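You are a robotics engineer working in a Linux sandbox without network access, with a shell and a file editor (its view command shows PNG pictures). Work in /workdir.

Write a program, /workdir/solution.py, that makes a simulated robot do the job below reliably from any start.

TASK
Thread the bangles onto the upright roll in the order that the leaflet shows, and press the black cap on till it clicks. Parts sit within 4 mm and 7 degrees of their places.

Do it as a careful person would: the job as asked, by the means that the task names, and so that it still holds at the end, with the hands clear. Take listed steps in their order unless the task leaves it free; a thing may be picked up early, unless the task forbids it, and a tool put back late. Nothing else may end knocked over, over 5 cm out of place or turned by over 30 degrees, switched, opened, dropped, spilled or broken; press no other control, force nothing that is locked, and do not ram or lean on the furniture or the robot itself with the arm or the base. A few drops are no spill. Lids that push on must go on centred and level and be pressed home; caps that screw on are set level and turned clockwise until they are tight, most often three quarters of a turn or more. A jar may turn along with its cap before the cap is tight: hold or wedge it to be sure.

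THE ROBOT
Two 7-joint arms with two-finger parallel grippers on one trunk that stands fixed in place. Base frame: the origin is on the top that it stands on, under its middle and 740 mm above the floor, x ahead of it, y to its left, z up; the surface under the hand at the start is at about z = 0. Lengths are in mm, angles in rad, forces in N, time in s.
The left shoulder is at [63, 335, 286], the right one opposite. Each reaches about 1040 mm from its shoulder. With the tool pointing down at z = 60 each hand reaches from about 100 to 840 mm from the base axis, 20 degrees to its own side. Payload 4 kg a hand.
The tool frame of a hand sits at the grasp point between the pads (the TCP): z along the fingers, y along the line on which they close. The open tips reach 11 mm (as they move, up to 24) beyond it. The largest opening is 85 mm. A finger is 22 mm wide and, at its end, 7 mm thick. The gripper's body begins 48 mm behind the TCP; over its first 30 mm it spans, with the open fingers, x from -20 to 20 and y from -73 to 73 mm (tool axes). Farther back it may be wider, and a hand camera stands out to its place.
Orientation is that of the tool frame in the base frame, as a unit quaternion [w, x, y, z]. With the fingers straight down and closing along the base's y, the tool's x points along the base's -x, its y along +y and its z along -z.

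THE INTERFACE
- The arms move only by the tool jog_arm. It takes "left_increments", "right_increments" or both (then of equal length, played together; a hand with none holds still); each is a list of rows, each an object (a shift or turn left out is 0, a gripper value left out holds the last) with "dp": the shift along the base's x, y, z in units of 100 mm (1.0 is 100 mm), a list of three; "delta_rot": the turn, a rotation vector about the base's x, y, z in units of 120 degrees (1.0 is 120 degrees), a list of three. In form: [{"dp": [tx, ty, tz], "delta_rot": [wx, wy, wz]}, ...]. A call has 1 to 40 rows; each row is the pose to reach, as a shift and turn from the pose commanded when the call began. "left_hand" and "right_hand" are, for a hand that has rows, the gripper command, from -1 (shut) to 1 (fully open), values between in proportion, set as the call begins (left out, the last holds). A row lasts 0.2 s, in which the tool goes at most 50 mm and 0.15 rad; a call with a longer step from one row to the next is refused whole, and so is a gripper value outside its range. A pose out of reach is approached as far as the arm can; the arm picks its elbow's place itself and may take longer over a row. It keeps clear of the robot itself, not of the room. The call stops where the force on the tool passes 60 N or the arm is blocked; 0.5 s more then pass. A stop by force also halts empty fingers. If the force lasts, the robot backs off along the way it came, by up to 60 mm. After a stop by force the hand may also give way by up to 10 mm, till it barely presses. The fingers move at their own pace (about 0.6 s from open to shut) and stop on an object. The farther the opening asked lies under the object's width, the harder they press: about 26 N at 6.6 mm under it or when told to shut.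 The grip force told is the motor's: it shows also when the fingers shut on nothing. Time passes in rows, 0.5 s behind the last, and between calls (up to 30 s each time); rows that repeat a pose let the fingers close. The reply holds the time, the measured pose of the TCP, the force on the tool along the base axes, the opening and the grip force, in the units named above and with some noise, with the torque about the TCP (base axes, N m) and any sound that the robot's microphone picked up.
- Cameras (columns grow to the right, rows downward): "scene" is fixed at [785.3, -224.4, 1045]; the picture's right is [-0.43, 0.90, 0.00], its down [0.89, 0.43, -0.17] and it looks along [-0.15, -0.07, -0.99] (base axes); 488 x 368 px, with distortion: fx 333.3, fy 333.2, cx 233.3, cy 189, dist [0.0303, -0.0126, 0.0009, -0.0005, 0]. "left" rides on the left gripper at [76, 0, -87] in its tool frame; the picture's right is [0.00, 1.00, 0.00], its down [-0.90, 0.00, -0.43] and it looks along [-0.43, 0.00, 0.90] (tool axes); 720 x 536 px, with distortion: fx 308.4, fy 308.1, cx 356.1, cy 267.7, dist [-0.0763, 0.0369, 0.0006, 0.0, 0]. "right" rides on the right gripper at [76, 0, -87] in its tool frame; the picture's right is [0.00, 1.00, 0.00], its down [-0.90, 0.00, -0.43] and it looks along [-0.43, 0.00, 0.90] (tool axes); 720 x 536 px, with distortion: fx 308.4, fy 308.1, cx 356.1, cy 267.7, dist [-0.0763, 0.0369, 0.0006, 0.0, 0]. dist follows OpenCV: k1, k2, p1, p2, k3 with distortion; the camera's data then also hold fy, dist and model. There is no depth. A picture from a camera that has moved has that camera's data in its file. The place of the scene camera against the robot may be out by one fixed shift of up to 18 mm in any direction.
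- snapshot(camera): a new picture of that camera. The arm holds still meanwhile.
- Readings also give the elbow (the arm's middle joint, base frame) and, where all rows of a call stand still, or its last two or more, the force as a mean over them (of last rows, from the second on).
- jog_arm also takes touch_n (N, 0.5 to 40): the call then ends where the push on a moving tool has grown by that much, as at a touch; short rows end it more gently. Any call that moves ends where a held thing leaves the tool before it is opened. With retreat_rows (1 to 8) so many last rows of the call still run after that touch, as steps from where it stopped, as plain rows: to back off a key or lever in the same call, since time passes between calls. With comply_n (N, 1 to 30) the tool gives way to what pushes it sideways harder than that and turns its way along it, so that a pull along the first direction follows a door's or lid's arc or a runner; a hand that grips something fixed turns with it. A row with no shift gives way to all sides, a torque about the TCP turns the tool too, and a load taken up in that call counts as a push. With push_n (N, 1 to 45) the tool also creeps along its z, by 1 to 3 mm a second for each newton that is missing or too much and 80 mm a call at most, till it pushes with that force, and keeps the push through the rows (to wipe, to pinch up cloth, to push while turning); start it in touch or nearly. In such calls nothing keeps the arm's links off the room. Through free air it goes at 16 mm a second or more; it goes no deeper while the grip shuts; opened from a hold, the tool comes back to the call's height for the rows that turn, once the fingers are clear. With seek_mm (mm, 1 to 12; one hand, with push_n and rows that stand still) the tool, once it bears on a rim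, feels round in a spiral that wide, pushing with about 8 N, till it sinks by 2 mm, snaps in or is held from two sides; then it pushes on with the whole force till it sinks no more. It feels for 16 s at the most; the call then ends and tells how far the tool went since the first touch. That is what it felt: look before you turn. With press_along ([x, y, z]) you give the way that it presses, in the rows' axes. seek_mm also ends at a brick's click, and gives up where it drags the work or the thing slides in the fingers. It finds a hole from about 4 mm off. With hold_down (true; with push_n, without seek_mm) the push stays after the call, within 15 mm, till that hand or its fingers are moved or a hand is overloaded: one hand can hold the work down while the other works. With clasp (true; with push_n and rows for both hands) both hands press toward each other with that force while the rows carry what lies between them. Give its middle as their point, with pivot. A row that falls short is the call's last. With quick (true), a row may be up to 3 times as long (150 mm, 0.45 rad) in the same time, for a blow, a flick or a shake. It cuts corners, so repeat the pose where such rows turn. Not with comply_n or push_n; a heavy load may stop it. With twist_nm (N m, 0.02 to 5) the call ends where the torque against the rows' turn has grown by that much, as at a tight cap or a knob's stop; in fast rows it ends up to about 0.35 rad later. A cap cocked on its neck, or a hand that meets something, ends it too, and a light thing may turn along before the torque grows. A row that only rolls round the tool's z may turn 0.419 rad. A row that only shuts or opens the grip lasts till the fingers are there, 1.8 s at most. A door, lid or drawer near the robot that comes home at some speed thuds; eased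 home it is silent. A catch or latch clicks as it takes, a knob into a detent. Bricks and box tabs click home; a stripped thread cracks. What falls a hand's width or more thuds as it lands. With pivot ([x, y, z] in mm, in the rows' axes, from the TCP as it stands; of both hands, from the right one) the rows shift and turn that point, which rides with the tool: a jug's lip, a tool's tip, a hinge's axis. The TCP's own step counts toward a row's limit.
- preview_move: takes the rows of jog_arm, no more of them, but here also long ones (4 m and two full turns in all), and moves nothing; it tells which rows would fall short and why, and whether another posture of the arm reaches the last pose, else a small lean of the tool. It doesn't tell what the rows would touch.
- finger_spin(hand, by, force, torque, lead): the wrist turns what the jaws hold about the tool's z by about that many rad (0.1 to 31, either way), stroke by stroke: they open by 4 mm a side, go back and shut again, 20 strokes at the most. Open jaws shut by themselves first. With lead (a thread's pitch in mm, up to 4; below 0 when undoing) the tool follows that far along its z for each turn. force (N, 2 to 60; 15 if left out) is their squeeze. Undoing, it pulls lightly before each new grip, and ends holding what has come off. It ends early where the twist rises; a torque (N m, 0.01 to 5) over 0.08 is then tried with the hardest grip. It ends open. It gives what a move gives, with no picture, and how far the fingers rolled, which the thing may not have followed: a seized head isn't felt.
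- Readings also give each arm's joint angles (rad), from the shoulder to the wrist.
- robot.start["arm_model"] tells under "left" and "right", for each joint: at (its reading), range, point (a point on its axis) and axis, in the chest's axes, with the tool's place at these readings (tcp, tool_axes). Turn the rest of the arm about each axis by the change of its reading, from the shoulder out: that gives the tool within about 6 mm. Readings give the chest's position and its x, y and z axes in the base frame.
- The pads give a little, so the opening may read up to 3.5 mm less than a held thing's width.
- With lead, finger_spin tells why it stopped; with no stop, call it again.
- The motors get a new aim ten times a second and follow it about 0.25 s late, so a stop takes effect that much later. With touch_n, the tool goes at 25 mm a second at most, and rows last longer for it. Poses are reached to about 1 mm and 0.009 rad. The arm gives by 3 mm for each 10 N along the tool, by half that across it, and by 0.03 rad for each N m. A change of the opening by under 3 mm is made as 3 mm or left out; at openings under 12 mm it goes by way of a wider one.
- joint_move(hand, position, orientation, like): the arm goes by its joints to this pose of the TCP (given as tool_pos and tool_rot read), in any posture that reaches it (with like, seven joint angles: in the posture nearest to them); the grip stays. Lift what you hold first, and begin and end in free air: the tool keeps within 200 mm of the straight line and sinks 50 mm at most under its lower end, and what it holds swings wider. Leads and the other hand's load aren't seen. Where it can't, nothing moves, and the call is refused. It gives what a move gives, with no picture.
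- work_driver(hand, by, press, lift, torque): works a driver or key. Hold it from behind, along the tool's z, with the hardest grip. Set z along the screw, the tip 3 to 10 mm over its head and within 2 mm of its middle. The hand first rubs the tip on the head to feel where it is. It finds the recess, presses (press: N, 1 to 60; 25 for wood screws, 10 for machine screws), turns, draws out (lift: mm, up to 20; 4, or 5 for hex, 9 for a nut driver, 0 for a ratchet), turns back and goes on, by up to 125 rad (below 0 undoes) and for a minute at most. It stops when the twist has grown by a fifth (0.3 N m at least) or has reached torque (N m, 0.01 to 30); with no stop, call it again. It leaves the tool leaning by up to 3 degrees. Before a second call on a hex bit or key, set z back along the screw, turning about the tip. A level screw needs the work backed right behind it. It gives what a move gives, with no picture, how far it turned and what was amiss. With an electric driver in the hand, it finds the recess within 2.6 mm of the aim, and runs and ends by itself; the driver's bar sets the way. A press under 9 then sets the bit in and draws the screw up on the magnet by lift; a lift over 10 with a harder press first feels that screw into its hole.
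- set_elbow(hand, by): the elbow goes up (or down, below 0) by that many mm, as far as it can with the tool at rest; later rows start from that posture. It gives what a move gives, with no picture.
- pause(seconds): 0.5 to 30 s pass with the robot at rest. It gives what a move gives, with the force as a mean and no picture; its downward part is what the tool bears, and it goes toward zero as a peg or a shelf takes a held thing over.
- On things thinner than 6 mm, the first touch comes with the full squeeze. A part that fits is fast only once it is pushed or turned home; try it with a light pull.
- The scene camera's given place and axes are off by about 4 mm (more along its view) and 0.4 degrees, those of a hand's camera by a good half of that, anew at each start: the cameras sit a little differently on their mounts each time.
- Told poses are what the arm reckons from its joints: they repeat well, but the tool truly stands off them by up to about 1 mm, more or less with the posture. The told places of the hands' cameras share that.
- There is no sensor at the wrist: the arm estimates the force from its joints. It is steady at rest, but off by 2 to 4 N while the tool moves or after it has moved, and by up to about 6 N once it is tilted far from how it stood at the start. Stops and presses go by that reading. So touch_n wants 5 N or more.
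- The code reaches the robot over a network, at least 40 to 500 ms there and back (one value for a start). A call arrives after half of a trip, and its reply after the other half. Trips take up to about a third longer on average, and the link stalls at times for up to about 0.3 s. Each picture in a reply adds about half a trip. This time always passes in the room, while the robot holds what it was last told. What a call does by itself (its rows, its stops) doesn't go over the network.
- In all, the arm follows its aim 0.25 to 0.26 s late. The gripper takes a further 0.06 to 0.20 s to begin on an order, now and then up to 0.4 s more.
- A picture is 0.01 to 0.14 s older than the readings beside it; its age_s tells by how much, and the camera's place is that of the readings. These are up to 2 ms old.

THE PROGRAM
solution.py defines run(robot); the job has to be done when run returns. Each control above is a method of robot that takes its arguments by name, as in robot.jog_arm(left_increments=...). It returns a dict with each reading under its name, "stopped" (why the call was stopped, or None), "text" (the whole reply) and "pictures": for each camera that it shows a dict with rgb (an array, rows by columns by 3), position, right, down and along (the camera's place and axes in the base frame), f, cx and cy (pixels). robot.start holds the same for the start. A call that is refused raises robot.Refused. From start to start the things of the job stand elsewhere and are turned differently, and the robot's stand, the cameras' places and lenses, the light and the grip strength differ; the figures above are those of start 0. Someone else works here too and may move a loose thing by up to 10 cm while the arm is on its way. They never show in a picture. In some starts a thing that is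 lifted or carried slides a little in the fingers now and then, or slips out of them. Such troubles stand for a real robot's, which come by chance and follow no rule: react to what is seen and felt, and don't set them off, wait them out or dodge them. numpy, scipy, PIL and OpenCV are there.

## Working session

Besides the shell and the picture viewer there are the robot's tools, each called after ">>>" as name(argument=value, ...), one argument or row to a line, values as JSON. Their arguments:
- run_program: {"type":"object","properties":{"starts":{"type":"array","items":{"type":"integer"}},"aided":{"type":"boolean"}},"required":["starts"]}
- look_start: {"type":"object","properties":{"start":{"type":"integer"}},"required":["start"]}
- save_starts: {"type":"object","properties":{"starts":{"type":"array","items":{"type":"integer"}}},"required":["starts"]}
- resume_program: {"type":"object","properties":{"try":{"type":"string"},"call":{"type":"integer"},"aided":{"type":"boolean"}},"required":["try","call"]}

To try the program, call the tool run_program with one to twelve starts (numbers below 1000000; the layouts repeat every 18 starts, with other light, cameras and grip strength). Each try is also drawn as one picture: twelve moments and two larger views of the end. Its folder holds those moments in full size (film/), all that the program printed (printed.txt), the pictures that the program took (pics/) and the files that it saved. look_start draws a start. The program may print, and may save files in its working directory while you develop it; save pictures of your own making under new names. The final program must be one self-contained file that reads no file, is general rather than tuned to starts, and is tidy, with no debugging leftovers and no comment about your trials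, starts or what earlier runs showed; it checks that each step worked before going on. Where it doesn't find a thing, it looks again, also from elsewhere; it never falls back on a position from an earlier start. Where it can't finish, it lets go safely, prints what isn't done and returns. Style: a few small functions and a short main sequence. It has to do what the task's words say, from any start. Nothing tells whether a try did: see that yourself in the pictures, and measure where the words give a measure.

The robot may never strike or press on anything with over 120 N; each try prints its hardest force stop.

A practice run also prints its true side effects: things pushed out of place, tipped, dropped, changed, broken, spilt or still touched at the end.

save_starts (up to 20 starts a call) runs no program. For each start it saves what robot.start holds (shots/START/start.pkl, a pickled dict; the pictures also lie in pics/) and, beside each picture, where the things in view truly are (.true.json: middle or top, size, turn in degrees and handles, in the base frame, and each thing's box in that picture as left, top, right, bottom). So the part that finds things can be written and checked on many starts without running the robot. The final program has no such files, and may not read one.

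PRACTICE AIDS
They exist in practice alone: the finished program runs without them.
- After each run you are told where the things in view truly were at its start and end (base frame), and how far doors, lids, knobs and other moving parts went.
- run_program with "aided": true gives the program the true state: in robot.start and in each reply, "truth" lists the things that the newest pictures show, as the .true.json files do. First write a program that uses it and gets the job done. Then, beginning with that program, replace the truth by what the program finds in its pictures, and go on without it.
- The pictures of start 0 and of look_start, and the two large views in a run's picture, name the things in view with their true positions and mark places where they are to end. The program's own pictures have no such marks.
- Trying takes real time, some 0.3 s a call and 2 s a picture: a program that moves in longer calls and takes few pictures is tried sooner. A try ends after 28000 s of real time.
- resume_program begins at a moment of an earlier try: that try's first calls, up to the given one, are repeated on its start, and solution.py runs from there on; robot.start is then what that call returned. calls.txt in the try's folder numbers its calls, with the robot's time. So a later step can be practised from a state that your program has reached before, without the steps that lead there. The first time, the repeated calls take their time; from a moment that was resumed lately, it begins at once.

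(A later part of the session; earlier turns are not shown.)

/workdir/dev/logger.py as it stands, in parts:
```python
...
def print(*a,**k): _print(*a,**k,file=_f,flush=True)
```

>>> run_program(
  starts=[14,3,1,6,25,44,65,106],
  aided=true,
)

```text
start 14: the program ran to its end; ended at 383 s after 283 calls; force stops 0; side effects: none; picture: runs/007_start14/film.png
truly, at the start (base frame, mm): bangle roll middle [570.0, -312.0, 81.0], turned -42.0 degrees; wide blue bangle middle [380.0, -186.0, 7.0], turned -115.0 degrees; red bangle middle [777.0, -410.0, 4.0], turned -128.0 degrees; green bangle middle [870.0, -527.0, 4.0], turned 0.0 degrees; yellow bangle middle [696.0, -364.0, 4.0], turned 12.0 degrees; white bangle middle [413.0, -440.0, 4.0], turned 25.0 degrees; red bangle middle [650.0, -197.0, 4.0], turned 117.0 degrees; wide pink bangle middle [357.0, -321.0, 10.0], turned -172.0 degrees; red bangle middle [652.0, -677.0, 4.0], turned -171.0 degrees; white bangle middle [239.0, -438.0, 4.0], turned -69.0 degrees; yellow bangle middle [740.0, -609.0, 4.0], turned 146.0 degrees; green bangle middle [471.0, -98.0, 4.0], turned 119.0 degrees; red bangle middle [514.0, -493.0, 4.0], turned 11.0 degrees; wide blue bangle middle [669.0, -476.0, 7.0], turned -11.0 degrees; black roll cap middle [545.0, -595.0, 7.0], turned -140.0 degrees; leaflet middle [412.0, -713.0, 133.0], turned 136.0 degrees
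truly, at the end (base frame, mm): bangle roll middle [570.0, -312.0, 81.0], turned -42.0 degrees; wide blue bangle middle [570.0, -313.0, 27.0], turned -147.0 degrees; red bangle middle [570.0, -311.0, 38.0], turned -125.0 degrees; green bangle middle [569.0, -312.0, 46.0], turned 13.0 degrees; yellow bangle middle [571.0, -311.0, 54.0], turned 14.0 degrees; white bangle middle [570.0, -312.0, 62.0], turned 43.0 degrees; red bangle middle [570.0, -311.0, 69.0], turned 104.0 degrees; wide pink bangle middle [569.0, -311.0, 83.0], turned -166.0 degrees; red bangle middle [570.0, -312.0, 97.0], turned -143.0 degrees; white bangle middle [570.0, -313.0, 105.0], turned -31.0 degrees; yellow bangle middle [571.0, -312.0, 113.0], turned 171.0 degrees; green bangle middle [571.0, -312.0, 121.0], turned 91.0 degrees; red bangle middle [570.0, -313.0, 129.0], turned 34.0 degrees; wide blue bangle middle [570.0, -312.0, 140.0], turned 5.0 degrees; black roll cap middle [570.0, -312.0, 158.0], turned -110.0 degrees
truly, parts that move: air knob turns from 0 (shut) to 90 (open) degrees: 0 at the start, 0 to 0 on the way, 0 at the end

start 3: the program ran to its end; ended at 384 s after 283 calls; force stops 0; side effects: none; picture: runs/007_start3/film.png
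truly, at the start (base frame, mm): bangle roll middle [616.0, -452.0, 81.0], turned 133.0 degrees; wide blue bangle middle [495.0, -503.0, 7.0], turned 67.0 degrees; red bangle middle [794.0, -428.0, 4.0], turned 72.0 degrees; green bangle middle [844.0, -529.0, 4.0], turned -147.0 degrees; yellow bangle middle [469.0, -106.0, 4.0], turned -103.0 degrees; white bangle middle [449.0, -210.0, 4.0], turned 131.0 degrees; red bangle middle [653.0, -577.0, 4.0], turned -29.0 degrees; wide pink bangle middle [732.0, -242.0, 10.0], turned -101.0 degrees; red bangle middle [651.0, -321.0, 4.0], turned -162.0 degrees; white bangle middle [379.0, -284.0, 4.0], turned 89.0 degrees; yellow bangle middle [729.0, -635.0, 4.0], turned -175.0 degrees; green bangle middle [570.0, -151.0, 4.0], turned 131.0 degrees; red bangle middle [521.0, -330.0, 4.0], turned 62.0 degrees; wide blue bangle middle [723.0, -512.0, 7.0], turned -154.0 degrees; black roll cap middle [651.0, -749.0, 7.0], turned 144.0 degrees; leaflet middle [338.0, -618.0, 133.0], turned 140.0 degrees
truly, at the end (base frame, mm): bangle roll middle [616.0, -452.0, 81.0], turned 133.0 degrees; wide blue bangle middle [617.0, -452.0, 27.0], turned 75.0 degrees; red bangle middle [616.0, -452.0, 38.0], turned 67.0 degrees; green bangle middle [617.0, -453.0, 46.0], turned -145.0 degrees; yellow bangle middle [617.0, -453.0, 54.0], turned -143.0 degrees; white bangle middle [616.0, -452.0, 62.0], turned 102.0 degrees; red bangle middle [616.0, -453.0, 69.0], turned -68.0 degrees; wide pink bangle middle [615.0, -452.0, 83.0], turned -118.0 degrees; red bangle middle [616.0, -452.0, 97.0], turned -176.0 degrees; white bangle middle [616.0, -453.0, 105.0], turned 67.0 degrees; yellow bangle middle [616.0, -452.0, 113.0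], turned -160.0 degrees; green bangle middle [616.0, -452.0, 121.0], turned 98.0 degrees; red bangle middle [616.0, -452.0, 129.0], turned 49.0 degrees; wide blue bangle middle [616.0, -452.0, 140.0], turned -151.0 degrees; black roll cap middle [616.0, -452.0, 158.0], turned 168.0 degrees; stepped side middle [899.0, -732.0, 94.0], turned 135.0 degrees
truly, parts that move: air knob turns from 0 (shut) to 90 (open) degrees: 0 at the start, 0 to 0 on the way, 0 at the end

start 1: the program ran to its end; ended at 379 s after 298 calls; force stops 0; side effects: none; picture: runs/007_start1/film.png
truly, at the start (base frame, mm): bangle roll middle [531.0, -334.0, 81.0], turned -155.0 degrees; wide blue bangle middle [481.0, -196.0, 7.0], turned 53.0 degrees; red bangle middle [738.0, -601.0, 4.0], turned -94.0 degrees; green bangle middle [762.0, -448.0, 4.0], turned -172.0 degrees; yellow bangle middle [612.0, -208.0, 4.0], turned 66.0 degrees; white bangle middle [390.0, -230.0, 4.0], turned 139.0 degrees; red bangle middle [580.0, -554.0, 4.0], turned -115.0 degrees; wide pink bangle middle [387.0, -398.0, 10.0], turned -57.0 degrees; red bangle middle [571.0, -718.0, 4.0], turned 172.0 degrees; white bangle middle [496.0, -495.0, 4.0], turned 18.0 degrees; yellow bangle middle [780.0, -337.0, 4.0], turned -42.0 degrees; green bangle middle [553.0, -126.0, 4.0], turned 166.0 degrees; red bangle middle [273.0, -296.0, 4.0], turned -135.0 degrees; wide blue bangle middle [827.0, -517.0, 7.0], turned 73.0 degrees; black roll cap middle [629.0, -479.0, 7.0], turned -55.0 degrees; leaflet middle [323.0, -582.0, 133.0], turned 138.0 degrees
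truly, at the end (base frame, mm): bangle roll middle [612.0, -348.0, 81.0], turned -154.0 degrees; wide blue bangle middle [611.0, -348.0, 27.0], turned 34.0 degrees; red bangle middle [613.0, -348.0, 38.0], turned -72.0 degrees; green bangle middle [612.0, -349.0, 46.0], turned -157.0 degrees; yellow bangle middle [612.0, -349.0, 54.0], turned 69.0 degrees; white bangle middle [611.0, -348.0, 62.0], turned 142.0 degrees; red bangle middle [611.0, -348.0, 69.0], turned -83.0 degrees; wide pink bangle middle [611.0, -348.0, 83.0], turned -35.0 degrees; red bangle middle [612.0, -349.0, 97.0], turned -145.0 degrees; white bangle middle [612.0, -348.0, 105.0], turned 46.0 degrees; yellow bangle middle [613.0, -347.0, 113.0], turned -51.0 degrees; green bangle middle [613.0, -348.0, 121.0], turned 130.0 degrees; red bangle middle [612.0, -347.0, 129.0], turned -165.0 degrees; wide blue bangle middle [611.0, -348.0, 140.0], turned 85.0 degrees; black roll cap middle [612.0, -348.0, 158.0], turned -36.0 degrees; leaflet middle [323.0, -582.0, 133.0], turned 138.0 degrees
truly, parts that move: air knob turns from 0 (shut) to 90 (open) degrees: 0 at the start, 0 to 0 on the way, 0 at the end

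start 6: the program crashed; ended at 406 s after 251 calls; force stops 0; side effects: none; picture: runs/007_start6/film.png
truly, at the start (base frame, mm): bangle roll middle [627.0, -438.0, 81.0], turned 117.0 degrees; wide blue bangle middle [557.0, -149.0, 7.0], turned 9.0 degrees; red bangle middle [772.0, -342.0, 4.0], turned 31.0 degrees; green bangle middle [880.0, -454.0, 4.0], turned -180.0 degrees; yellow bangle middle [583.0, -252.0, 4.0], turned -138.0 degrees; white bangle middle [414.0, -362.0, 4.0], turned 62.0 degrees; red bangle middle [550.0, -554.0, 4.0], turned 52.0 degrees; wide pink bangle middle [451.0, -178.0, 10.0], turned -100.0 degrees; red bangle middle [680.0, -620.0, 4.0], turned 46.0 degrees; white bangle middle [322.0, -188.0, 4.0], turned -47.0 degrees; yellow bangle middle [563.0, -780.0, 4.0], turned 12.0 degrees; green bangle middle [716.0, -256.0, 4.0], turned 167.0 degrees; red bangle middle [534.0, -313.0, 4.0], turned -134.0 degrees; wide blue bangle middle [799.0, -669.0, 7.0], turned 7.0 degrees; black roll cap middle [803.0, -525.0, 7.0], turned -74.0 degrees; leaflet middle [350.0, -589.0, 133.0], turned 136.0 degrees
truly, at the end (base frame, mm): 
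truly, parts that move: air knob turns from 0 (shut) to 90 (open) degrees: 0 at the start, 0 to 0 on the way, 0 at the end
Traceback (most recent call last):
  File "solution.py", line 239, in run
    r2=near(R.truth,'bangle roll',0); print('roll',r2['centre'])
                                                   ~~^^^^^^^^^^
TypeError: 'NoneType' object is not subscriptable

start 25: the program ran to its end; ended at 438 s after 289 calls; force stops 0; side effects: none; picture: runs/007_start25/film.png
truly, at the start (base frame, mm): bangle roll middle [588.0, -412.0, 81.0], turned 134.0 degrees; wide blue bangle middle [497.0, -305.0, 7.0], turned 2.0 degrees; red bangle middle [829.0, -438.0, 4.0], turned -33.0 degrees; green bangle middle [923.0, -489.0, 4.0], turned 14.0 degrees; yellow bangle middle [589.0, -135.0, 4.0], turned -149.0 degrees; white bangle middle [472.0, -161.0, 4.0], turned -132.0 degrees; red bangle middle [709.0, -314.0, 4.0], turned -117.0 degrees; wide pink bangle middle [613.0, -272.0, 10.0], turned 30.0 degrees; red bangle middle [654.0, -657.0, 4.0], turned 177.0 degrees; white bangle middle [438.0, -369.0, 4.0], turned -141.0 degrees; yellow bangle middle [708.0, -484.0, 4.0], turned 120.0 degrees; green bangle middle [373.0, -316.0, 4.0], turned 147.0 degrees; red bangle middle [472.0, -482.0, 4.0], turned -128.0 degrees; wide blue bangle middle [577.0, -601.0, 7.0], turned -139.0 degrees; black roll cap middle [815.0, -574.0, 7.0], turned -19.0 degrees; leaflet middle [408.0, -646.0, 133.0], turned 133.0 degrees
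truly, at the end (base frame, mm): bangle roll middle [588.0, -412.0, 81.0], turned 134.0 degrees; wide blue bangle middle [588.0, -413.0, 27.0], turned -13.0 degrees; red bangle middle [587.0, -413.0, 38.0], turned -44.0 degrees; green bangle middle [587.0, -413.0, 46.0], turned 14.0 degrees; yellow bangle middle [587.0, -411.0, 54.0], turned 178.0 degrees; white bangle middle [587.0, -411.0, 62.0], turned -155.0 degrees; red bangle middle [587.0, -411.0, 69.0], turned -129.0 degrees; wide pink bangle middle [587.0, -413.0, 83.0], turned 17.0 degrees; red bangle middle [588.0, -412.0, 97.0], turned -145.0 degrees; white bangle middle [588.0, -413.0, 105.0], turned -143.0 degrees; yellow bangle middle [588.0, -413.0, 113.0], turned 125.0 degrees; green bangle middle [589.0, -413.0, 121.0], turned 136.0 degrees; red bangle middle [588.0, -413.0, 129.0], turned -116.0 degrees; wide blue bangle middle [587.0, -412.0, 140.0], turned -120.0 degrees; black roll cap middle [588.0, -412.0, 158.0], turned -16.0 degrees; leaflet middle [408.0, -646.0, 133.0], turned 133.0 degrees
truly, parts that move: air knob turns from 0 (shut) to 90 (open) degrees: 0 at the start, 0 to 0 on the way, 0 at the end

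start 44: the program ran to its end; ended at 410 s after 269 calls; force stops 0; side effects: none; picture: runs/007_start44/film.png
truly, at the start (base frame, mm): bangle roll middle [598.0, -420.0, 81.0], turned 135.0 degrees; wide blue bangle middle [343.0, -217.0, 7.0], turned -22.0 degrees; red bangle middle [523.0, -507.0, 4.0], turned 66.0 degrees; green bangle middle [784.0, -356.0, 4.0], turned 154.0 degrees; yellow bangle middle [530.0, -270.0, 4.0], turned -12.0 degrees; white bangle middle [650.0, -289.0, 4.0], turned -174.0 degrees; red bangle middle [899.0, -515.0, 4.0], turned 59.0 degrees; wide pink bangle middle [310.0, -355.0, 10.0], turned 61.0 degrees; red bangle middle [712.0, -637.0, 4.0], turned 126.0 degrees; white bangle middle [407.0, -490.0, 4.0], turned -34.0 degrees; yellow bangle middle [558.0, -597.0, 4.0], turned 71.0 degrees; green bangle middle [562.0, -131.0, 4.0], turned 109.0 degrees; red bangle middle [403.0, -286.0, 4.0], turned 150.0 degrees; wide blue bangle middle [685.0, -521.0, 7.0], turned -3.0 degrees; black roll cap middle [814.0, -558.0, 7.0], turned -37.0 degrees; leaflet middle [404.0, -705.0, 133.0], turned 133.0 degrees
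truly, at the end (base frame, mm): bangle roll middle [598.0, -420.0, 81.0], turned 135.0 degrees; wide blue bangle middle [597.0, -420.0, 27.0], turned -55.0 degrees; red bangle middle [597.0, -420.0, 38.0], turned 58.0 degrees; green bangle middle [597.0, -420.0, 46.0], turned 148.0 degrees; yellow bangle middle [599.0, -421.0, 54.0], turned -41.0 degrees; white bangle middle [598.0, -421.0, 62.0], turned 172.0 degrees; red bangle middle [597.0, -422.0, 69.0], turned 63.0 degrees; wide pink bangle middle [597.0, -420.0, 83.0], turned 56.0 degrees; red bangle middle [598.0, -420.0, 97.0], turned 141.0 degrees; white bangle middle [598.0, -420.0, 105.0], turned -19.0 degrees; yellow bangle middle [599.0, -420.0, 113.0], turned 90.0 degrees; green bangle middle [598.0, -420.0, 121.0], turned 77.0 degrees; red bangle middle [598.0, -420.0, 129.0], turned 134.0 degrees; wide blue bangle middle [598.0, -420.0, 140.0], turned 3.0 degrees; black roll cap middle [598.0, -420.0, 158.0], turned -30.0 degrees; leaflet middle [404.0, -705.0, 133.0], turned 133.0 degrees
truly, parts that move: air knob turns from 0 (shut) to 90 (open) degrees: 0 at the start, 0 to 0 on the way, 0 at the end

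start 65: the program crashed; ended at 32 s after 16 calls; force stops 0; side effects: none; picture: runs/007_start65/film.png
truly, at the start (base frame, mm): bangle roll middle [587.0, -428.0, 81.0], turned 134.0 degrees; wide blue bangle middle [745.0, -448.0, 7.0], turned 148.0 degrees; red bangle middle [807.0, -389.0, 4.0], turned 38.0 degrees; green bangle middle [897.0, -440.0, 4.0], turned 22.0 degrees; yellow bangle middle [416.0, -113.0, 4.0], turned -126.0 degrees; white bangle middle [558.0, -266.0, 4.0], turned -34.0 degrees; red bangle middle [440.0, -339.0, 4.0], turned -173.0 degrees; wide pink bangle middle [473.0, -497.0, 10.0], turned 142.0 degrees; red bangle middle [590.0, -602.0, 4.0], turned -100.0 degrees; white bangle middle [511.0, -158.0, 4.0], turned -51.0 degrees; yellow bangle middle [718.0, -639.0, 4.0], turned -24.0 degrees; green bangle middle [667.0, -296.0, 4.0], turned 5.0 degrees; red bangle middle [292.0, -317.0, 4.0], turned -51.0 degrees; wide blue bangle middle [690.0, -504.0, 7.0], turned 41.0 degrees; black roll cap middle [821.0, -533.0, 7.0], turned -54.0 degrees; yellow hose plug middle [413.0, 14.0, 7.0], turned -135.0 degrees
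truly, at the end (base frame, mm): bangle roll middle [587.0, -428.0, 81.0], turned 134.0 degrees; wide blue bangle middle [745.0, -448.0, 7.0], turned 148.0 degrees; red bangle middle [807.0, -389.0, 4.0], turned 38.0 degrees; green bangle middle [897.0, -440.0, 4.0], turned 22.0 degrees; yellow bangle middle [416.0, -113.0, 4.0], turned -126.0 degrees; white bangle middle [558.0, -266.0, 4.0], turned -34.0 degrees; red bangle middle [440.0, -339.0, 4.0], turned -173.0 degrees; wide pink bangle middle [473.0, -497.0, 10.0], turned 142.0 degrees; red bangle middle [590.0, -602.0, 4.0], turned -100.0 degrees; white bangle middle [511.0, -158.0, 4.0], turned -51.0 degrees; yellow bangle middle [718.0, -639.0, 4.0], turned -24.0 degrees; green bangle middle [667.0, -296.0, 4.0], turned 5.0 degrees; red bangle middle [292.0, -317.0, 4.0], turned -51.0 degrees; wide blue bangle middle [690.0, -504.0, 7.0], turned 41.0 degrees; black roll cap middle [821.0, -533.0, 7.0], turned -54.0 degrees; leaflet middle [383.0, -663.0, 133.0], turned 140.0 degrees
truly, parts that move: air knob turns from 0 (shut) to 90 (open) degrees: 0 at the start, 0 to 0 on the way, 0 at the end
Traceback (most recent call last):
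  File "solution.py", line 217, in run
    lf=near(T,'leaflet',0); u=flat(np.radians(lf['yaw'])); n=np.array([u[1],-u[0],0]); c=np.array([*lf['centre'][:2],0])
                                              ~~^^^^^^^
TypeError: 'NoneType' object is not subscriptable

start 106: the program ran to its end; ended at 440 s after 274 calls; force stops 0; side effects: none; picture: runs/007_start106/film.png
truly, at the start (base frame, mm): bangle roll middle [600.0, -424.0, 81.0], turned 136.0 degrees; wide blue bangle middle [484.0, -339.0, 7.0], turned -81.0 degrees; red bangle middle [635.0, -289.0, 4.0], turned 34.0 degrees; green bangle middle [604.0, -591.0, 4.0], turned 30.0 degrees; yellow bangle middle [399.0, -393.0, 4.0], turned 120.0 degrees; white bangle middle [287.0, -319.0, 4.0], turned -174.0 degrees; red bangle middle [719.0, -354.0, 4.0], turned -4.0 degrees; wide pink bangle middle [463.0, -48.0, 10.0], turned -113.0 degrees; red bangle middle [736.0, -600.0, 4.0], turned -122.0 degrees; white bangle middle [324.0, -178.0, 4.0], turned -108.0 degrees; yellow bangle middle [748.0, -472.0, 4.0], turned 146.0 degrees; green bangle middle [446.0, -217.0, 4.0], turned -38.0 degrees; red bangle middle [511.0, -557.0, 4.0], turned 17.0 degrees; wide blue bangle middle [671.0, -527.0, 7.0], turned -7.0 degrees; black roll cap middle [885.0, -521.0, 7.0], turned -20.0 degrees; leaflet middle [416.0, -689.0, 133.0], turned 132.0 degrees
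truly, at the end (base frame, mm): bangle roll middle [600.0, -424.0, 81.0], turned 136.0 degrees; wide blue bangle middle [599.0, -424.0, 27.0], turned -97.0 degrees; red bangle middle [599.0, -425.0, 38.0], turned 23.0 degrees; green bangle middle [599.0, -424.0, 46.0], turned 52.0 degrees; yellow bangle middle [599.0, -424.0, 54.0], turned 119.0 degrees; white bangle middle [599.0, -424.0, 62.0], turned 172.0 degrees; red bangle middle [601.0, -424.0, 69.0], turned -11.0 degrees; wide pink bangle middle [600.0, -424.0, 83.0], turned -154.0 degrees; red bangle middle [601.0, -424.0, 97.0], turned -110.0 degrees; white bangle middle [601.0, -424.0, 105.0], turned -153.0 degrees; yellow bangle middle [600.0, -424.0, 113.0], turned 147.0 degrees; green bangle middle [601.0, -423.0, 121.0], turned -66.0 degrees; red bangle middle [600.0, -423.0, 129.0], turned 33.0 degrees; wide blue bangle middle [601.0, -423.0, 140.0], turned 2.0 degrees; black roll cap middle [600.0, -424.0, 158.0], turned -19.0 degrees; leaflet middle [416.0, -689.0, 133.0], turned 132.0 degrees
truly, parts that move: air knob turns from 0 (shut) to 90 (open) degrees: 0 at the start, 0 to 0 on the way, 0 at the end
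```

```bash
cd /workdir; for r in runs/007_*; do echo "######## $r"; grep -E '!!|MOVED|DROP|SHIFT|Error|Trace' $r/dev.txt | grep -v -E 'changed by as much|snap' | cut -c1-260; python3 - $r <<'EOF'
import re,sys,numpy as np
g=None
for l in open(sys.argv[1]+'/dev.txt'):
    if l.startswith('===='): h=l.split(); h=h[1:3]+h[-3:-2]
    m=re.match(r'(\w+) in hand \[(.*?)\](.*)',l)
    if m:
        v=np.array(m[2].split(),float)
        if m[1]=='grip': g=v
        elif np.linalg.norm(v-g)>1.8 or int(m[3].split()[1])>1: print(h,m[1],(v-g).round(1),m[3])
EOF
done
```

```text
######## runs/007_start1
SHIFT [ 78. -16.   0.]
  #38 jog_a t64.8 [ 609.4 -349.7  119.9] F [-0.3 -0.5  2.9] w 70.3 q [-0.   0.7  0.   1.4 -0.   1.   0.1] !! heard: thud
SHIFT [ 78. -15.   0.]
SHIFT [ 79. -16.   0.]
SHIFT [ 79. -16.   0.]
SHIFT [ 79. -16.   0.]
SHIFT [ 79. -16.   0.]
SHIFT [ 80. -16.   0.]
SHIFT [ 80. -17.   0.]
SHIFT [ 80. -16.   0.]
SHIFT [ 80. -12.   0.]
SHIFT [ 82. -13.   0.]
SHIFT [ 81. -12.   0.]
  #249 jog_a t324.2 [ 665.4 -346.   239.9] F [ 0.  -1.   0.2] w 70.0 q [-0.   1.1  0.   0.2 -0.   2.1  0. ] !! right hand out of reach, approached as far as the arm can: row 3 (row 3: joint 6 at its end (1 is at the shoul
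SHIFT [ 81. -13.   0.]
SHIFT [ 82. -14.   0.]
['2', 'green', '0.0'] over [0.6 0.1 0.3]  tilt 2 w 55.4 [532.0, -334.0, 180.0]
['2', 'green', '0.0'] over2 [0.3 0.1 0.1]  tilt 2 w 55.4 [610.0, -350.0, 180.0]
['2', 'green', '0.0'] down [ 0.2  0.1 -0.1]  tilt 2 w 55.4 [611.0, -350.0, 102.0]
['3', 'yellow', '0.0'] over [ 1.2 -0.3 -5.4]  tilt 0 w 54.8 [532.0, -334.0, 185.0]
['3', 'yellow', '0.0'] over2 [ 0.9 -1.1 -6. ]  tilt 0 w 54.8 [611.0, -349.0, 186.0]
['3', 'yellow', '0.0'] down [ 0.  -0.6 -5.2]  tilt 0 w 54.8 [611.0, -350.0, 107.0]
['5', 'red', '0.0'] down [-0.4  0.5  0.2]  tilt 2 w 56.1 [610.0, -350.0, 140.0]
['9', 'yellow', '3.0'] over [ 0.7  0.6 -0.1]  tilt 2 w 55.1 [532.0, -335.0, 180.0]
['9', 'yellow', '3.0'] over2 [ 1.4 -0.   0.3]  tilt 2 w 55.1 [612.0, -346.0, 180.0]
['9', 'yellow', '3.0'] down [ 1.2  0.  -0.3]  tilt 2 w 55.1 [612.0, -346.0, 118.0]
['10', 'green', '0.0'] down [-0.9  0.2  0.5]  tilt 3 w 55.1 [612.0, -347.0, 125.0]
['11', 'red', '-15.0'] over [0.7 0.6 3.2]  tilt 2 w 54.8 [531.0, -335.0, 176.0]
['11', 'red', '-15.0'] over2 [0.5 0.6 2.7]  tilt 2 w 54.8 [612.0, -346.0, 178.0]
['11', 'red', '-15.0'] down [ 0.8 -0.1  2.7]  tilt 1 w 54.8 [612.0, -346.0, 130.0]
['13', 'cap', '0.0'] over [-1.3 -0.5 -1.9]  tilt 1 w 55.4 [530.0, -334.0, 184.0]
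['13', 'cap', '0.0'] over2 [-1.1 -0.2 -2.3]  tilt 1 w 55.4 [612.0, -348.0, 186.0]
######## runs/007_start106
  #36 jog_a t71.2 [ 600.2 -424.1  174.7] F [ 0.3  1.8 -0.9] w 70.0 q [-0.1  0.7  0.1  1.3 -0.1  1.1  0.1] !! heard: thud
SHIFT [-1. -2.  0.]
['0', 'blue', '0.0'] over [ 2.4 -0.4 -2.2]  tilt 0 w 54.7 [602.0, -424.0, 185.0]
['0', 'blue', '0.0'] down [ 1.7 -1.  -2.6]  tilt 1 w 54.7 [601.0, -424.0, 163.0]
['1', 'red', '0.0'] down [ 0.6 -1.9 -0.2]  tilt 0 w 55.6 [600.0, -424.0, 103.0]
######## runs/007_start14
  #167 jog_a t236.5 [ 306.2 -410.8   99.1] F [ 0.3 -0.1  0.1] w 46.4 q [-0.2  0.4  0.1  2.2 -0.1  0.8  0. ] !! stopped in row 4 (right hand): the held thing left the tool; the commanded pose is now the measured one
DROPPED
['8', 'white', '-15.0'] over [ 31.1   0.7 113.7]  tilt 0 w 46.4 [570.0, -312.0, 62.0]
['8', 'white', '-15.0'] over [0.3 0.2 2.7]  tilt 1 w 54.8 [569.0, -312.0, 177.0]
['8', 'white', '-15.0'] down [0.3 1.  3. ]  tilt 0 w 54.8 [570.0, -313.0, 106.0]
######## runs/007_start25
MOVED
  #156 jog_a t251.3 [ 653.9 -655.5  158.9] F [ 0.4 -0.9  1.2] w 46.0 q [-0.5  1.   0.1  0.6 -0.1  1.5  0. ] !! stopped in row 4 (right hand): the held thing left the tool; the commanded pose is now the measured one
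DROPPED
['3', 'yellow', '0.0'] over [ 0.2 -0.7 -4.9]  tilt 0 w 54.8 [588.0, -411.0, 185.0]
['3', 'yellow', '0.0'] down [ 0.2 -0.7 -4.9]  tilt 0 w 54.8 [589.0, -412.0, 107.0]
['4', 'white', '0.0'] down [ 0.1 -0.2 -0.4]  tilt 5 w 55.6 [588.0, -412.0, 102.0]
['7', 'red', '0.0'] over [ -1.1  -1.3 110.1]  tilt 0 w 46.0 [587.0, -411.0, 70.0]
######## runs/007_start3
  #116 jog_a t171.5 [ 615.7 -452.   227.3] F [-2.1 -0.8 -0.9] w 45.5 q [-0.1  0.7  0.1  1.2 -0.1  1.3  0.1] !! heard: thud stopped in row 10 (right hand): the held thing left the tool; the commanded pose is now the measured one
DROPPED
['5', 'red', '0.0'] over [  0.6   0.3 141.8]  tilt 0 w 45.5 [616.0, -452.0, 38.0]
['5', 'red', '0.0'] over [0.  0.3 0. ]  tilt 180 w 55.6 [616.0, -452.0, 180.0]
['5', 'red', '0.0'] down [-0.4  0.4 -0.6]  tilt 180 w 55.6 [616.0, -452.0, 101.0]
######## runs/007_start44
######## runs/007_start6
  #31 jog_a t61.3 [ 572.8 -213.3  144.4] F [0.8 0.  0.5] w 45.9 q [ 0.2  0.7 -0.   1.5  0.   1.  -0. ] !! heard: thud stopped in row 5 (right hand): the held thing left the tool; the commanded pose is now the measured one
DROPPED
  #249 jog_a t403.5 [ 726.1 -571.2  133.7] F [-0.4 -2.3  0.6] w 45.9 q [-0.3  0.8  0.   1.2 -0.   0.7  0.1] !! stopped in row 6 (right hand): the held thing left the tool; the commanded pose is now the measured one
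['0', 'blue', '0.0'] over [-111.6 -261.3  175.7]  tilt 0 w 45.9 [564.0, -161.0, 7.0]
['0', 'blue', '0.0'] over [0.4 0.5 5.4]  tilt 0 w 54.8 [627.0, -438.0, 177.0]
['0', 'blue', '0.0'] down [0.5 0.6 5.5]  tilt 0 w 54.8 [628.0, -438.0, 100.0]
['3', 'yellow', '0.0'] over [-0.3  0.  -8.8]  tilt 0 w 54.8 [627.0, -438.0, 189.0]
['3', 'yellow', '0.0'] down [-0.1  0.5 -9.2]  tilt 0 w 54.8 [627.0, -438.0, 112.0]
['6', 'pink', '0.0'] over [0.7 0.1 5.7]  tilt 0 w 54.8 [628.0, -438.0, 180.0]
['6', 'pink', '0.0'] down [ 0.5 -0.1  5.6]  tilt 0 w 54.8 [628.0, -438.0, 103.0]
['11', 'red', '0.0'] down [ 0.8  0.1 -0.2]  tilt 2 w 55.9 [628.0, -438.0, 134.0]
######## runs/007_start65
```

```bash
cd /workdir
for r in 14 25 3 6; do grep -A4 DROPPED runs/007_start$r/dev.txt | grep -E "^\[" | cut -c1-250; done
cat > dev/data.py <<'EOF'
import pickle,json,cv2,numpy as np,glob
from scipy.spatial.transform import Rotation
def entries(run): return [dict(e,run=run) for e in pickle.load(open(run+'/log.pkl','rb'))]
def pic(e):
    f=f"{e['run']}/pics/{e['n']:03d}_{e['cam']}"
    c={k:(np.array(v,float) if isinstance(v,list) else v) for k,v in json.load(open(f+'.json')).items()}
    c['rgb']=np.ascontiguousarray(cv2.imread(f+'.png')[:,:,::-1]); return c
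def rot(e): return Rotation.from_quat(np.roll(e['quat'],-1)).as_matrix()
RUNS=['runs/006_start10','runs/006_start13']+[f'runs/007_start{i}' for i in (1,3,6,14,25,44,106)]
def sheet(ims,out,cols,sc=1,labels=None):
    ims=[cv2.resize(np.ascontiguousarray(i[:,:,::-1]),None,fx=sc,fy=sc,interpolation=cv2.INTER_CUBIC if sc>1 else cv2.INTER_AREA) for i in ims]
    if labels:
        for i,l in zip(ims,labels): cv2.putText(i,str(l),(3,14),0,.45,(0,255,255),1)
    while len(ims)%cols: ims.append(ims[0]*0)
    cv2.imwrite(out,np.vstack([np.hstack(ims[r:r+cols]) for r in range(0,len(ims),cols)]))
EOF
python3 -c "
import sys;sys.path.insert(0,'dev')
from data import *
ims=[];lb=[]
for r,t in [(3,'low red'),(3,'over red'),(6,'over yellow'),(1,'over green'),(44,'over white'),(106,'over cap'),(25,'over green'),(14,'stack 12'),(106,'stack 5')]:
    E=[e for e in entries(f'runs/007_start{r}') if e['tag']==t]
    e=E[2] if r==3 else E[0]
    ims.append(pic(e)['rgb'][60:440,130:590]);lb.append(f'{r} {t}')
sheet(ims,'v/a.png',3,1.2,lb)
"
```

```text
[('white bangle', [570.0, -312.0, 62.0], 0), ('white bangle', [259.0, -430.0, 4.0], 0)]
[('red bangle', [587.0, -413.0, 38.0], 0), ('red bangle', [587.0, -411.0, 70.0], 0), ('red bangle', [655.0, -660.0, 4.0], 0), ('red bangle', [472.0, -482.0, 4.0], 0)]
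[('red bangle', [616.0, -452.0, 38.0], 0), ('red bangle', [575.0, -579.0, 4.0], 180), ('red bangle', [651.0, -321.0, 4.0], 0), ('red bangle', [521.0, -330.0, 4.0], 0)]
[('wide blue bangle', [564.0, -161.0, 7.0], 0), ('wide blue bangle', [799.0, -669.0, 7.0], 0)]Traceback (most recent call last):
  File "<string>", line 8, in <module>
    ims.append(pic(e)['rgb'][60:440,130:590]);lb.append(f'{r} {t}')
               ~~~^^^
  File "/workdir/dev/data.py", line 6, in pic
    c={k:(np.array(v,float) if isinstance(v,list) else v) for k,v in json.load(open(f+'.json')).items()}
                                                                               ~~~~^^^^^^^^^^^
FileNotFoundError: [Errno 2] No such file or directory: 'runs/007_start3/pics/132_right.json'
```

View /workdir/v/a.png

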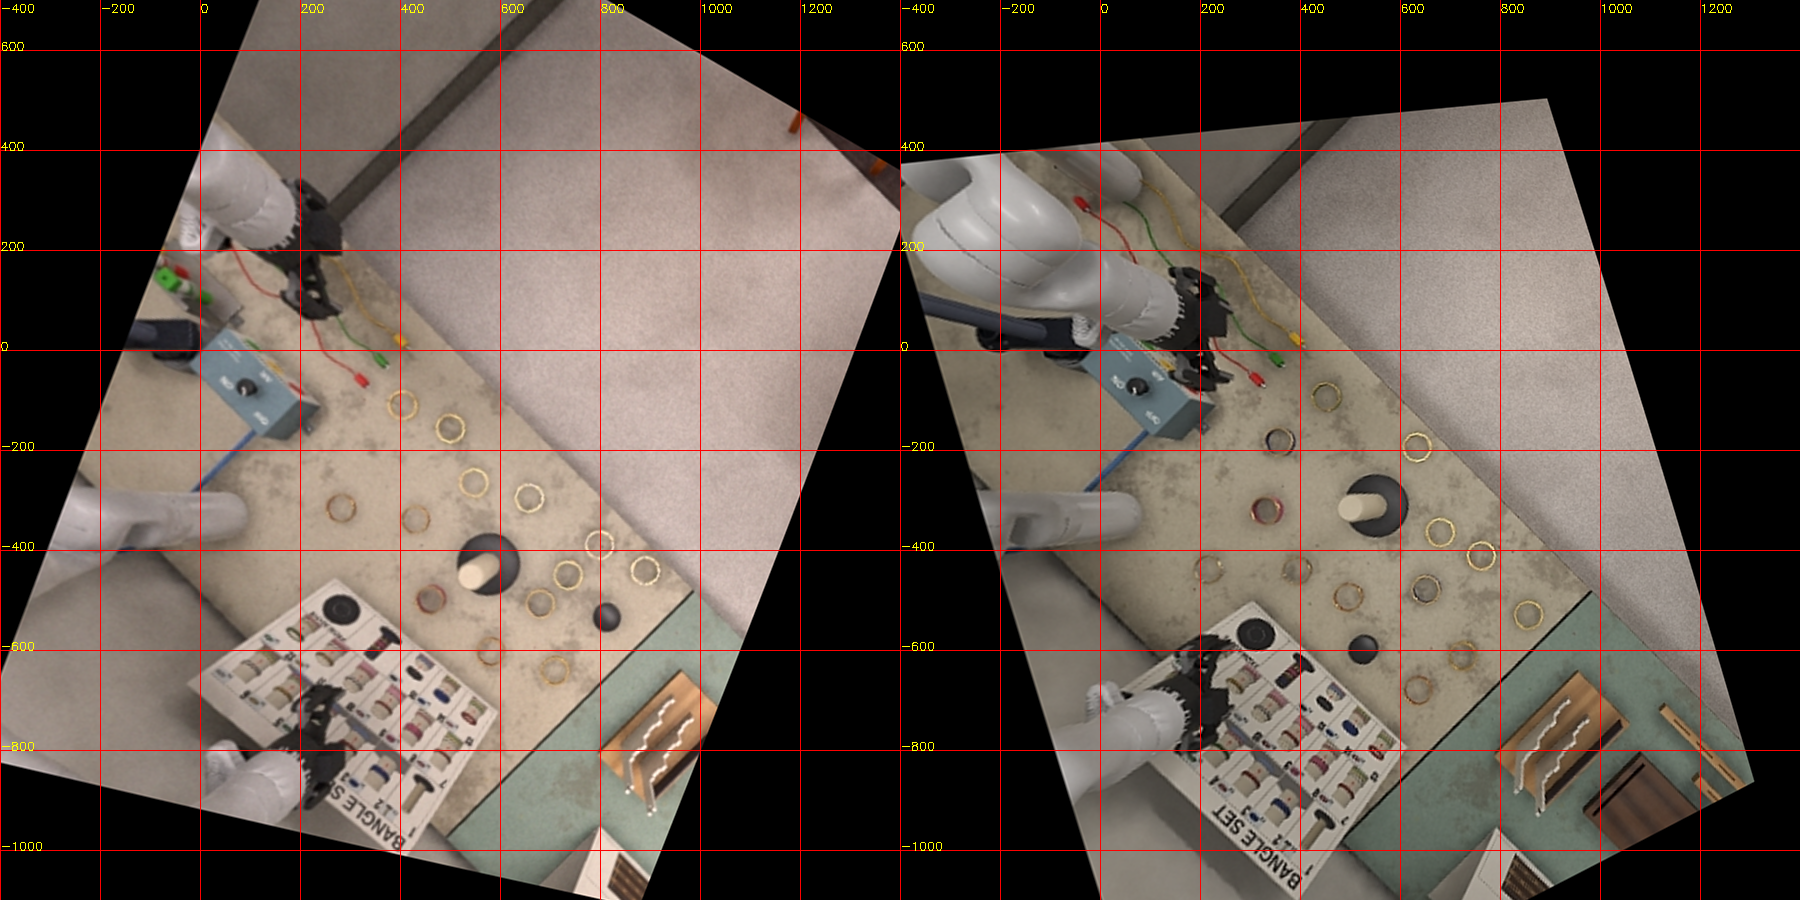

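```bash
cd /workdir; for r in runs/006_start10 runs/007_start3 runs/007_start6; do ls $r/pics/*.png | wc -l; ls $r/pics/*.png | xargs -n1 basename | sed 's/_right.png//' | tr '\n' ' '; echo; python3 -c "
import pickle;print([e['n'] for e in pickle.load(open('$r/log.pkl','rb'))])"; done
```

```text
111
000_left.png 000 000_scene.png 005_scene.png 007 009 012 014 017 019 022 024 027 029 032 035 038 041 044 048 051 053 057 059 063 066 071 073 076 079 082 085 088 092 095 097 101 103 106 109 113 116 118 121 124 127 130 134 136 139 142 144 148 150 154 157 159 162 164 168 170 175 177 179 182 184 188 190 194 197 199 202 204 207 210 214 216 218 221 224 227 229 233 236 238 241 243 246 249 253 255 257 260 262 266 268 272 274 276 280 282 285 287 291 293 296 299 301 304 308 320 
[3, 5, 7, 9, 11, 13, 15, 17, 19, 21, 23, 25, 28, 30, 33, 35, 39, 41, 43, 46, 48, 51, 53, 57, 59, 61, 64, 66, 69, 71, 75, 77, 79, 82, 84, 87, 89, 93, 95, 97, 100, 102, 105, 107, 111, 113, 115, 118, 120, 123, 125, 129, 131, 133, 136, 138, 141, 143, 147, 149, 151, 154, 156, 159, 161, 165, 167, 169, 172, 174, 177, 179, 183, 185, 187, 190, 192, 195, 197, 201, 203, 205, 208, 210, 213, 215, 219, 221, 223, 226, 228, 231, 233, 237, 239, 241, 244, 246, 249, 251, 255, 257, 259, 262, 264, 267, 271, 282]
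103
000_left.png 000 000_scene.png 006_scene.png 008 010 013 015 018 020 023 025 027 030 032 036 040 043 048 051 053 057 061 064 068 071 073 077 082 084 089 092 094 097 102 105 109 112 114 117 122 125 129 131 134 137 141 144_scene.png 145 147 149 153 157 159 164 166 168 172 176 179 183 185 187 191 195 197 202 204 206 209 214 216 220 222 224 228 232 234 239 241 243 246 250 253 257 259 261 264 269 271 275 277 279 283 287 289 293 295 297 301 305 309 321 
[4, 6, 8, 10, 12, 14, 16, 18, 20, 22, 24, 26, 29, 33, 35, 39, 41, 43, 46, 50, 52, 56, 58, 60, 63, 67, 69, 73, 75, 77, 80, 84, 86, 90, 92, 94, 97, 101, 103, 107, 109, 111, 114, 118, 120, 121, 123, 125, 128, 132, 134, 138, 140, 142, 145, 149, 151, 155, 157, 159, 162, 166, 168, 172, 174, 176, 179, 183, 185, 189, 191, 193, 196, 200, 202, 206, 208, 210, 213, 217, 219, 223, 225, 227, 230, 234, 236, 240, 242, 244, 247, 251, 253, 257, 259, 261, 264, 268, 272, 283]
95
000_left.png 000 000_scene.png 006_scene.png 008 011 013 016 018 021 024 026 029 031 034 037 042 045_scene.png 046 048 051 054 059 062 067 070 072 076 081 084 088 091 093 097 101 104 108 111 113 116 121 124 128 130 133 136 141 143 148 150 152 155 160 162 167 169 171 175 179 182 186 188 190 194 198 200 205 207 209 212 217 219 223 226 228 231 235 238 242 244 246 249 254 256 260 262 264 268 272 274 278 280 283 286 290 
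[4, 6, 8, 10, 12, 14, 16, 18, 20, 22, 24, 26, 29, 33, 35, 36, 38, 40, 43, 47, 49, 53, 55, 57, 60, 64, 66, 70, 72, 74, 77, 81, 83, 87, 89, 91, 94, 98, 100, 104, 106, 108, 111, 115, 117, 121, 123, 125, 128, 132, 134, 138, 140, 142, 145, 149, 151, 155, 157, 159, 162, 166, 168, 172, 174, 176, 179, 183, 185, 189, 191, 193, 196, 200, 202, 206, 208, 210, 213, 217, 219, 223, 225, 227, 230, 234, 236, 240, 242, 244, 247, 251]
```

```bash
cd /workdir; python3 - <<'EOF'
s=open('dev/data.py').read()
s=s.replace("""def entries(run): return [dict(e,run=run) for e in pickle.load(open(run+'/log.pkl','rb'))]""",
"""def entries(run):
    F=sorted((f[:-4] for f in glob.glob(run+'/pics/*.png') if '/000_' not in f),key=lambda f:int(f.split('/')[-1].split('_')[0]))
    return [dict(e,run=run,file=f) for e,f in zip(pickle.load(open(run+'/log.pkl','rb')),F)]""")
s=s.replace('''f=f"{e['run']}/pics/{e['n']:03d}_{e['cam']}"''',"f=e['file']")
open('dev/data.py','w').write(s)
EOF
python3 -c "
import sys;sys.path.insert(0,'dev')
from data import *
ims=[];lb=[]
for r,t in [(3,'low red'),(3,'over red'),(6,'over yellow'),(1,'over green'),(44,'over white'),(106,'over cap'),(25,'over green'),(14,'stack 12'),(106,'stack 5')]:
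    E=[e for e in entries(f'runs/007_start{r}') if e['tag']==t]
    e=E[2] if r==3 else E[0]
    ims.append(pic(e)['rgb'][60:440,130:590]);lb.append(f'{r} {t}')
sheet(ims,'v/a.png',3,1.2,lb)
"
```

```text
(no output)
```

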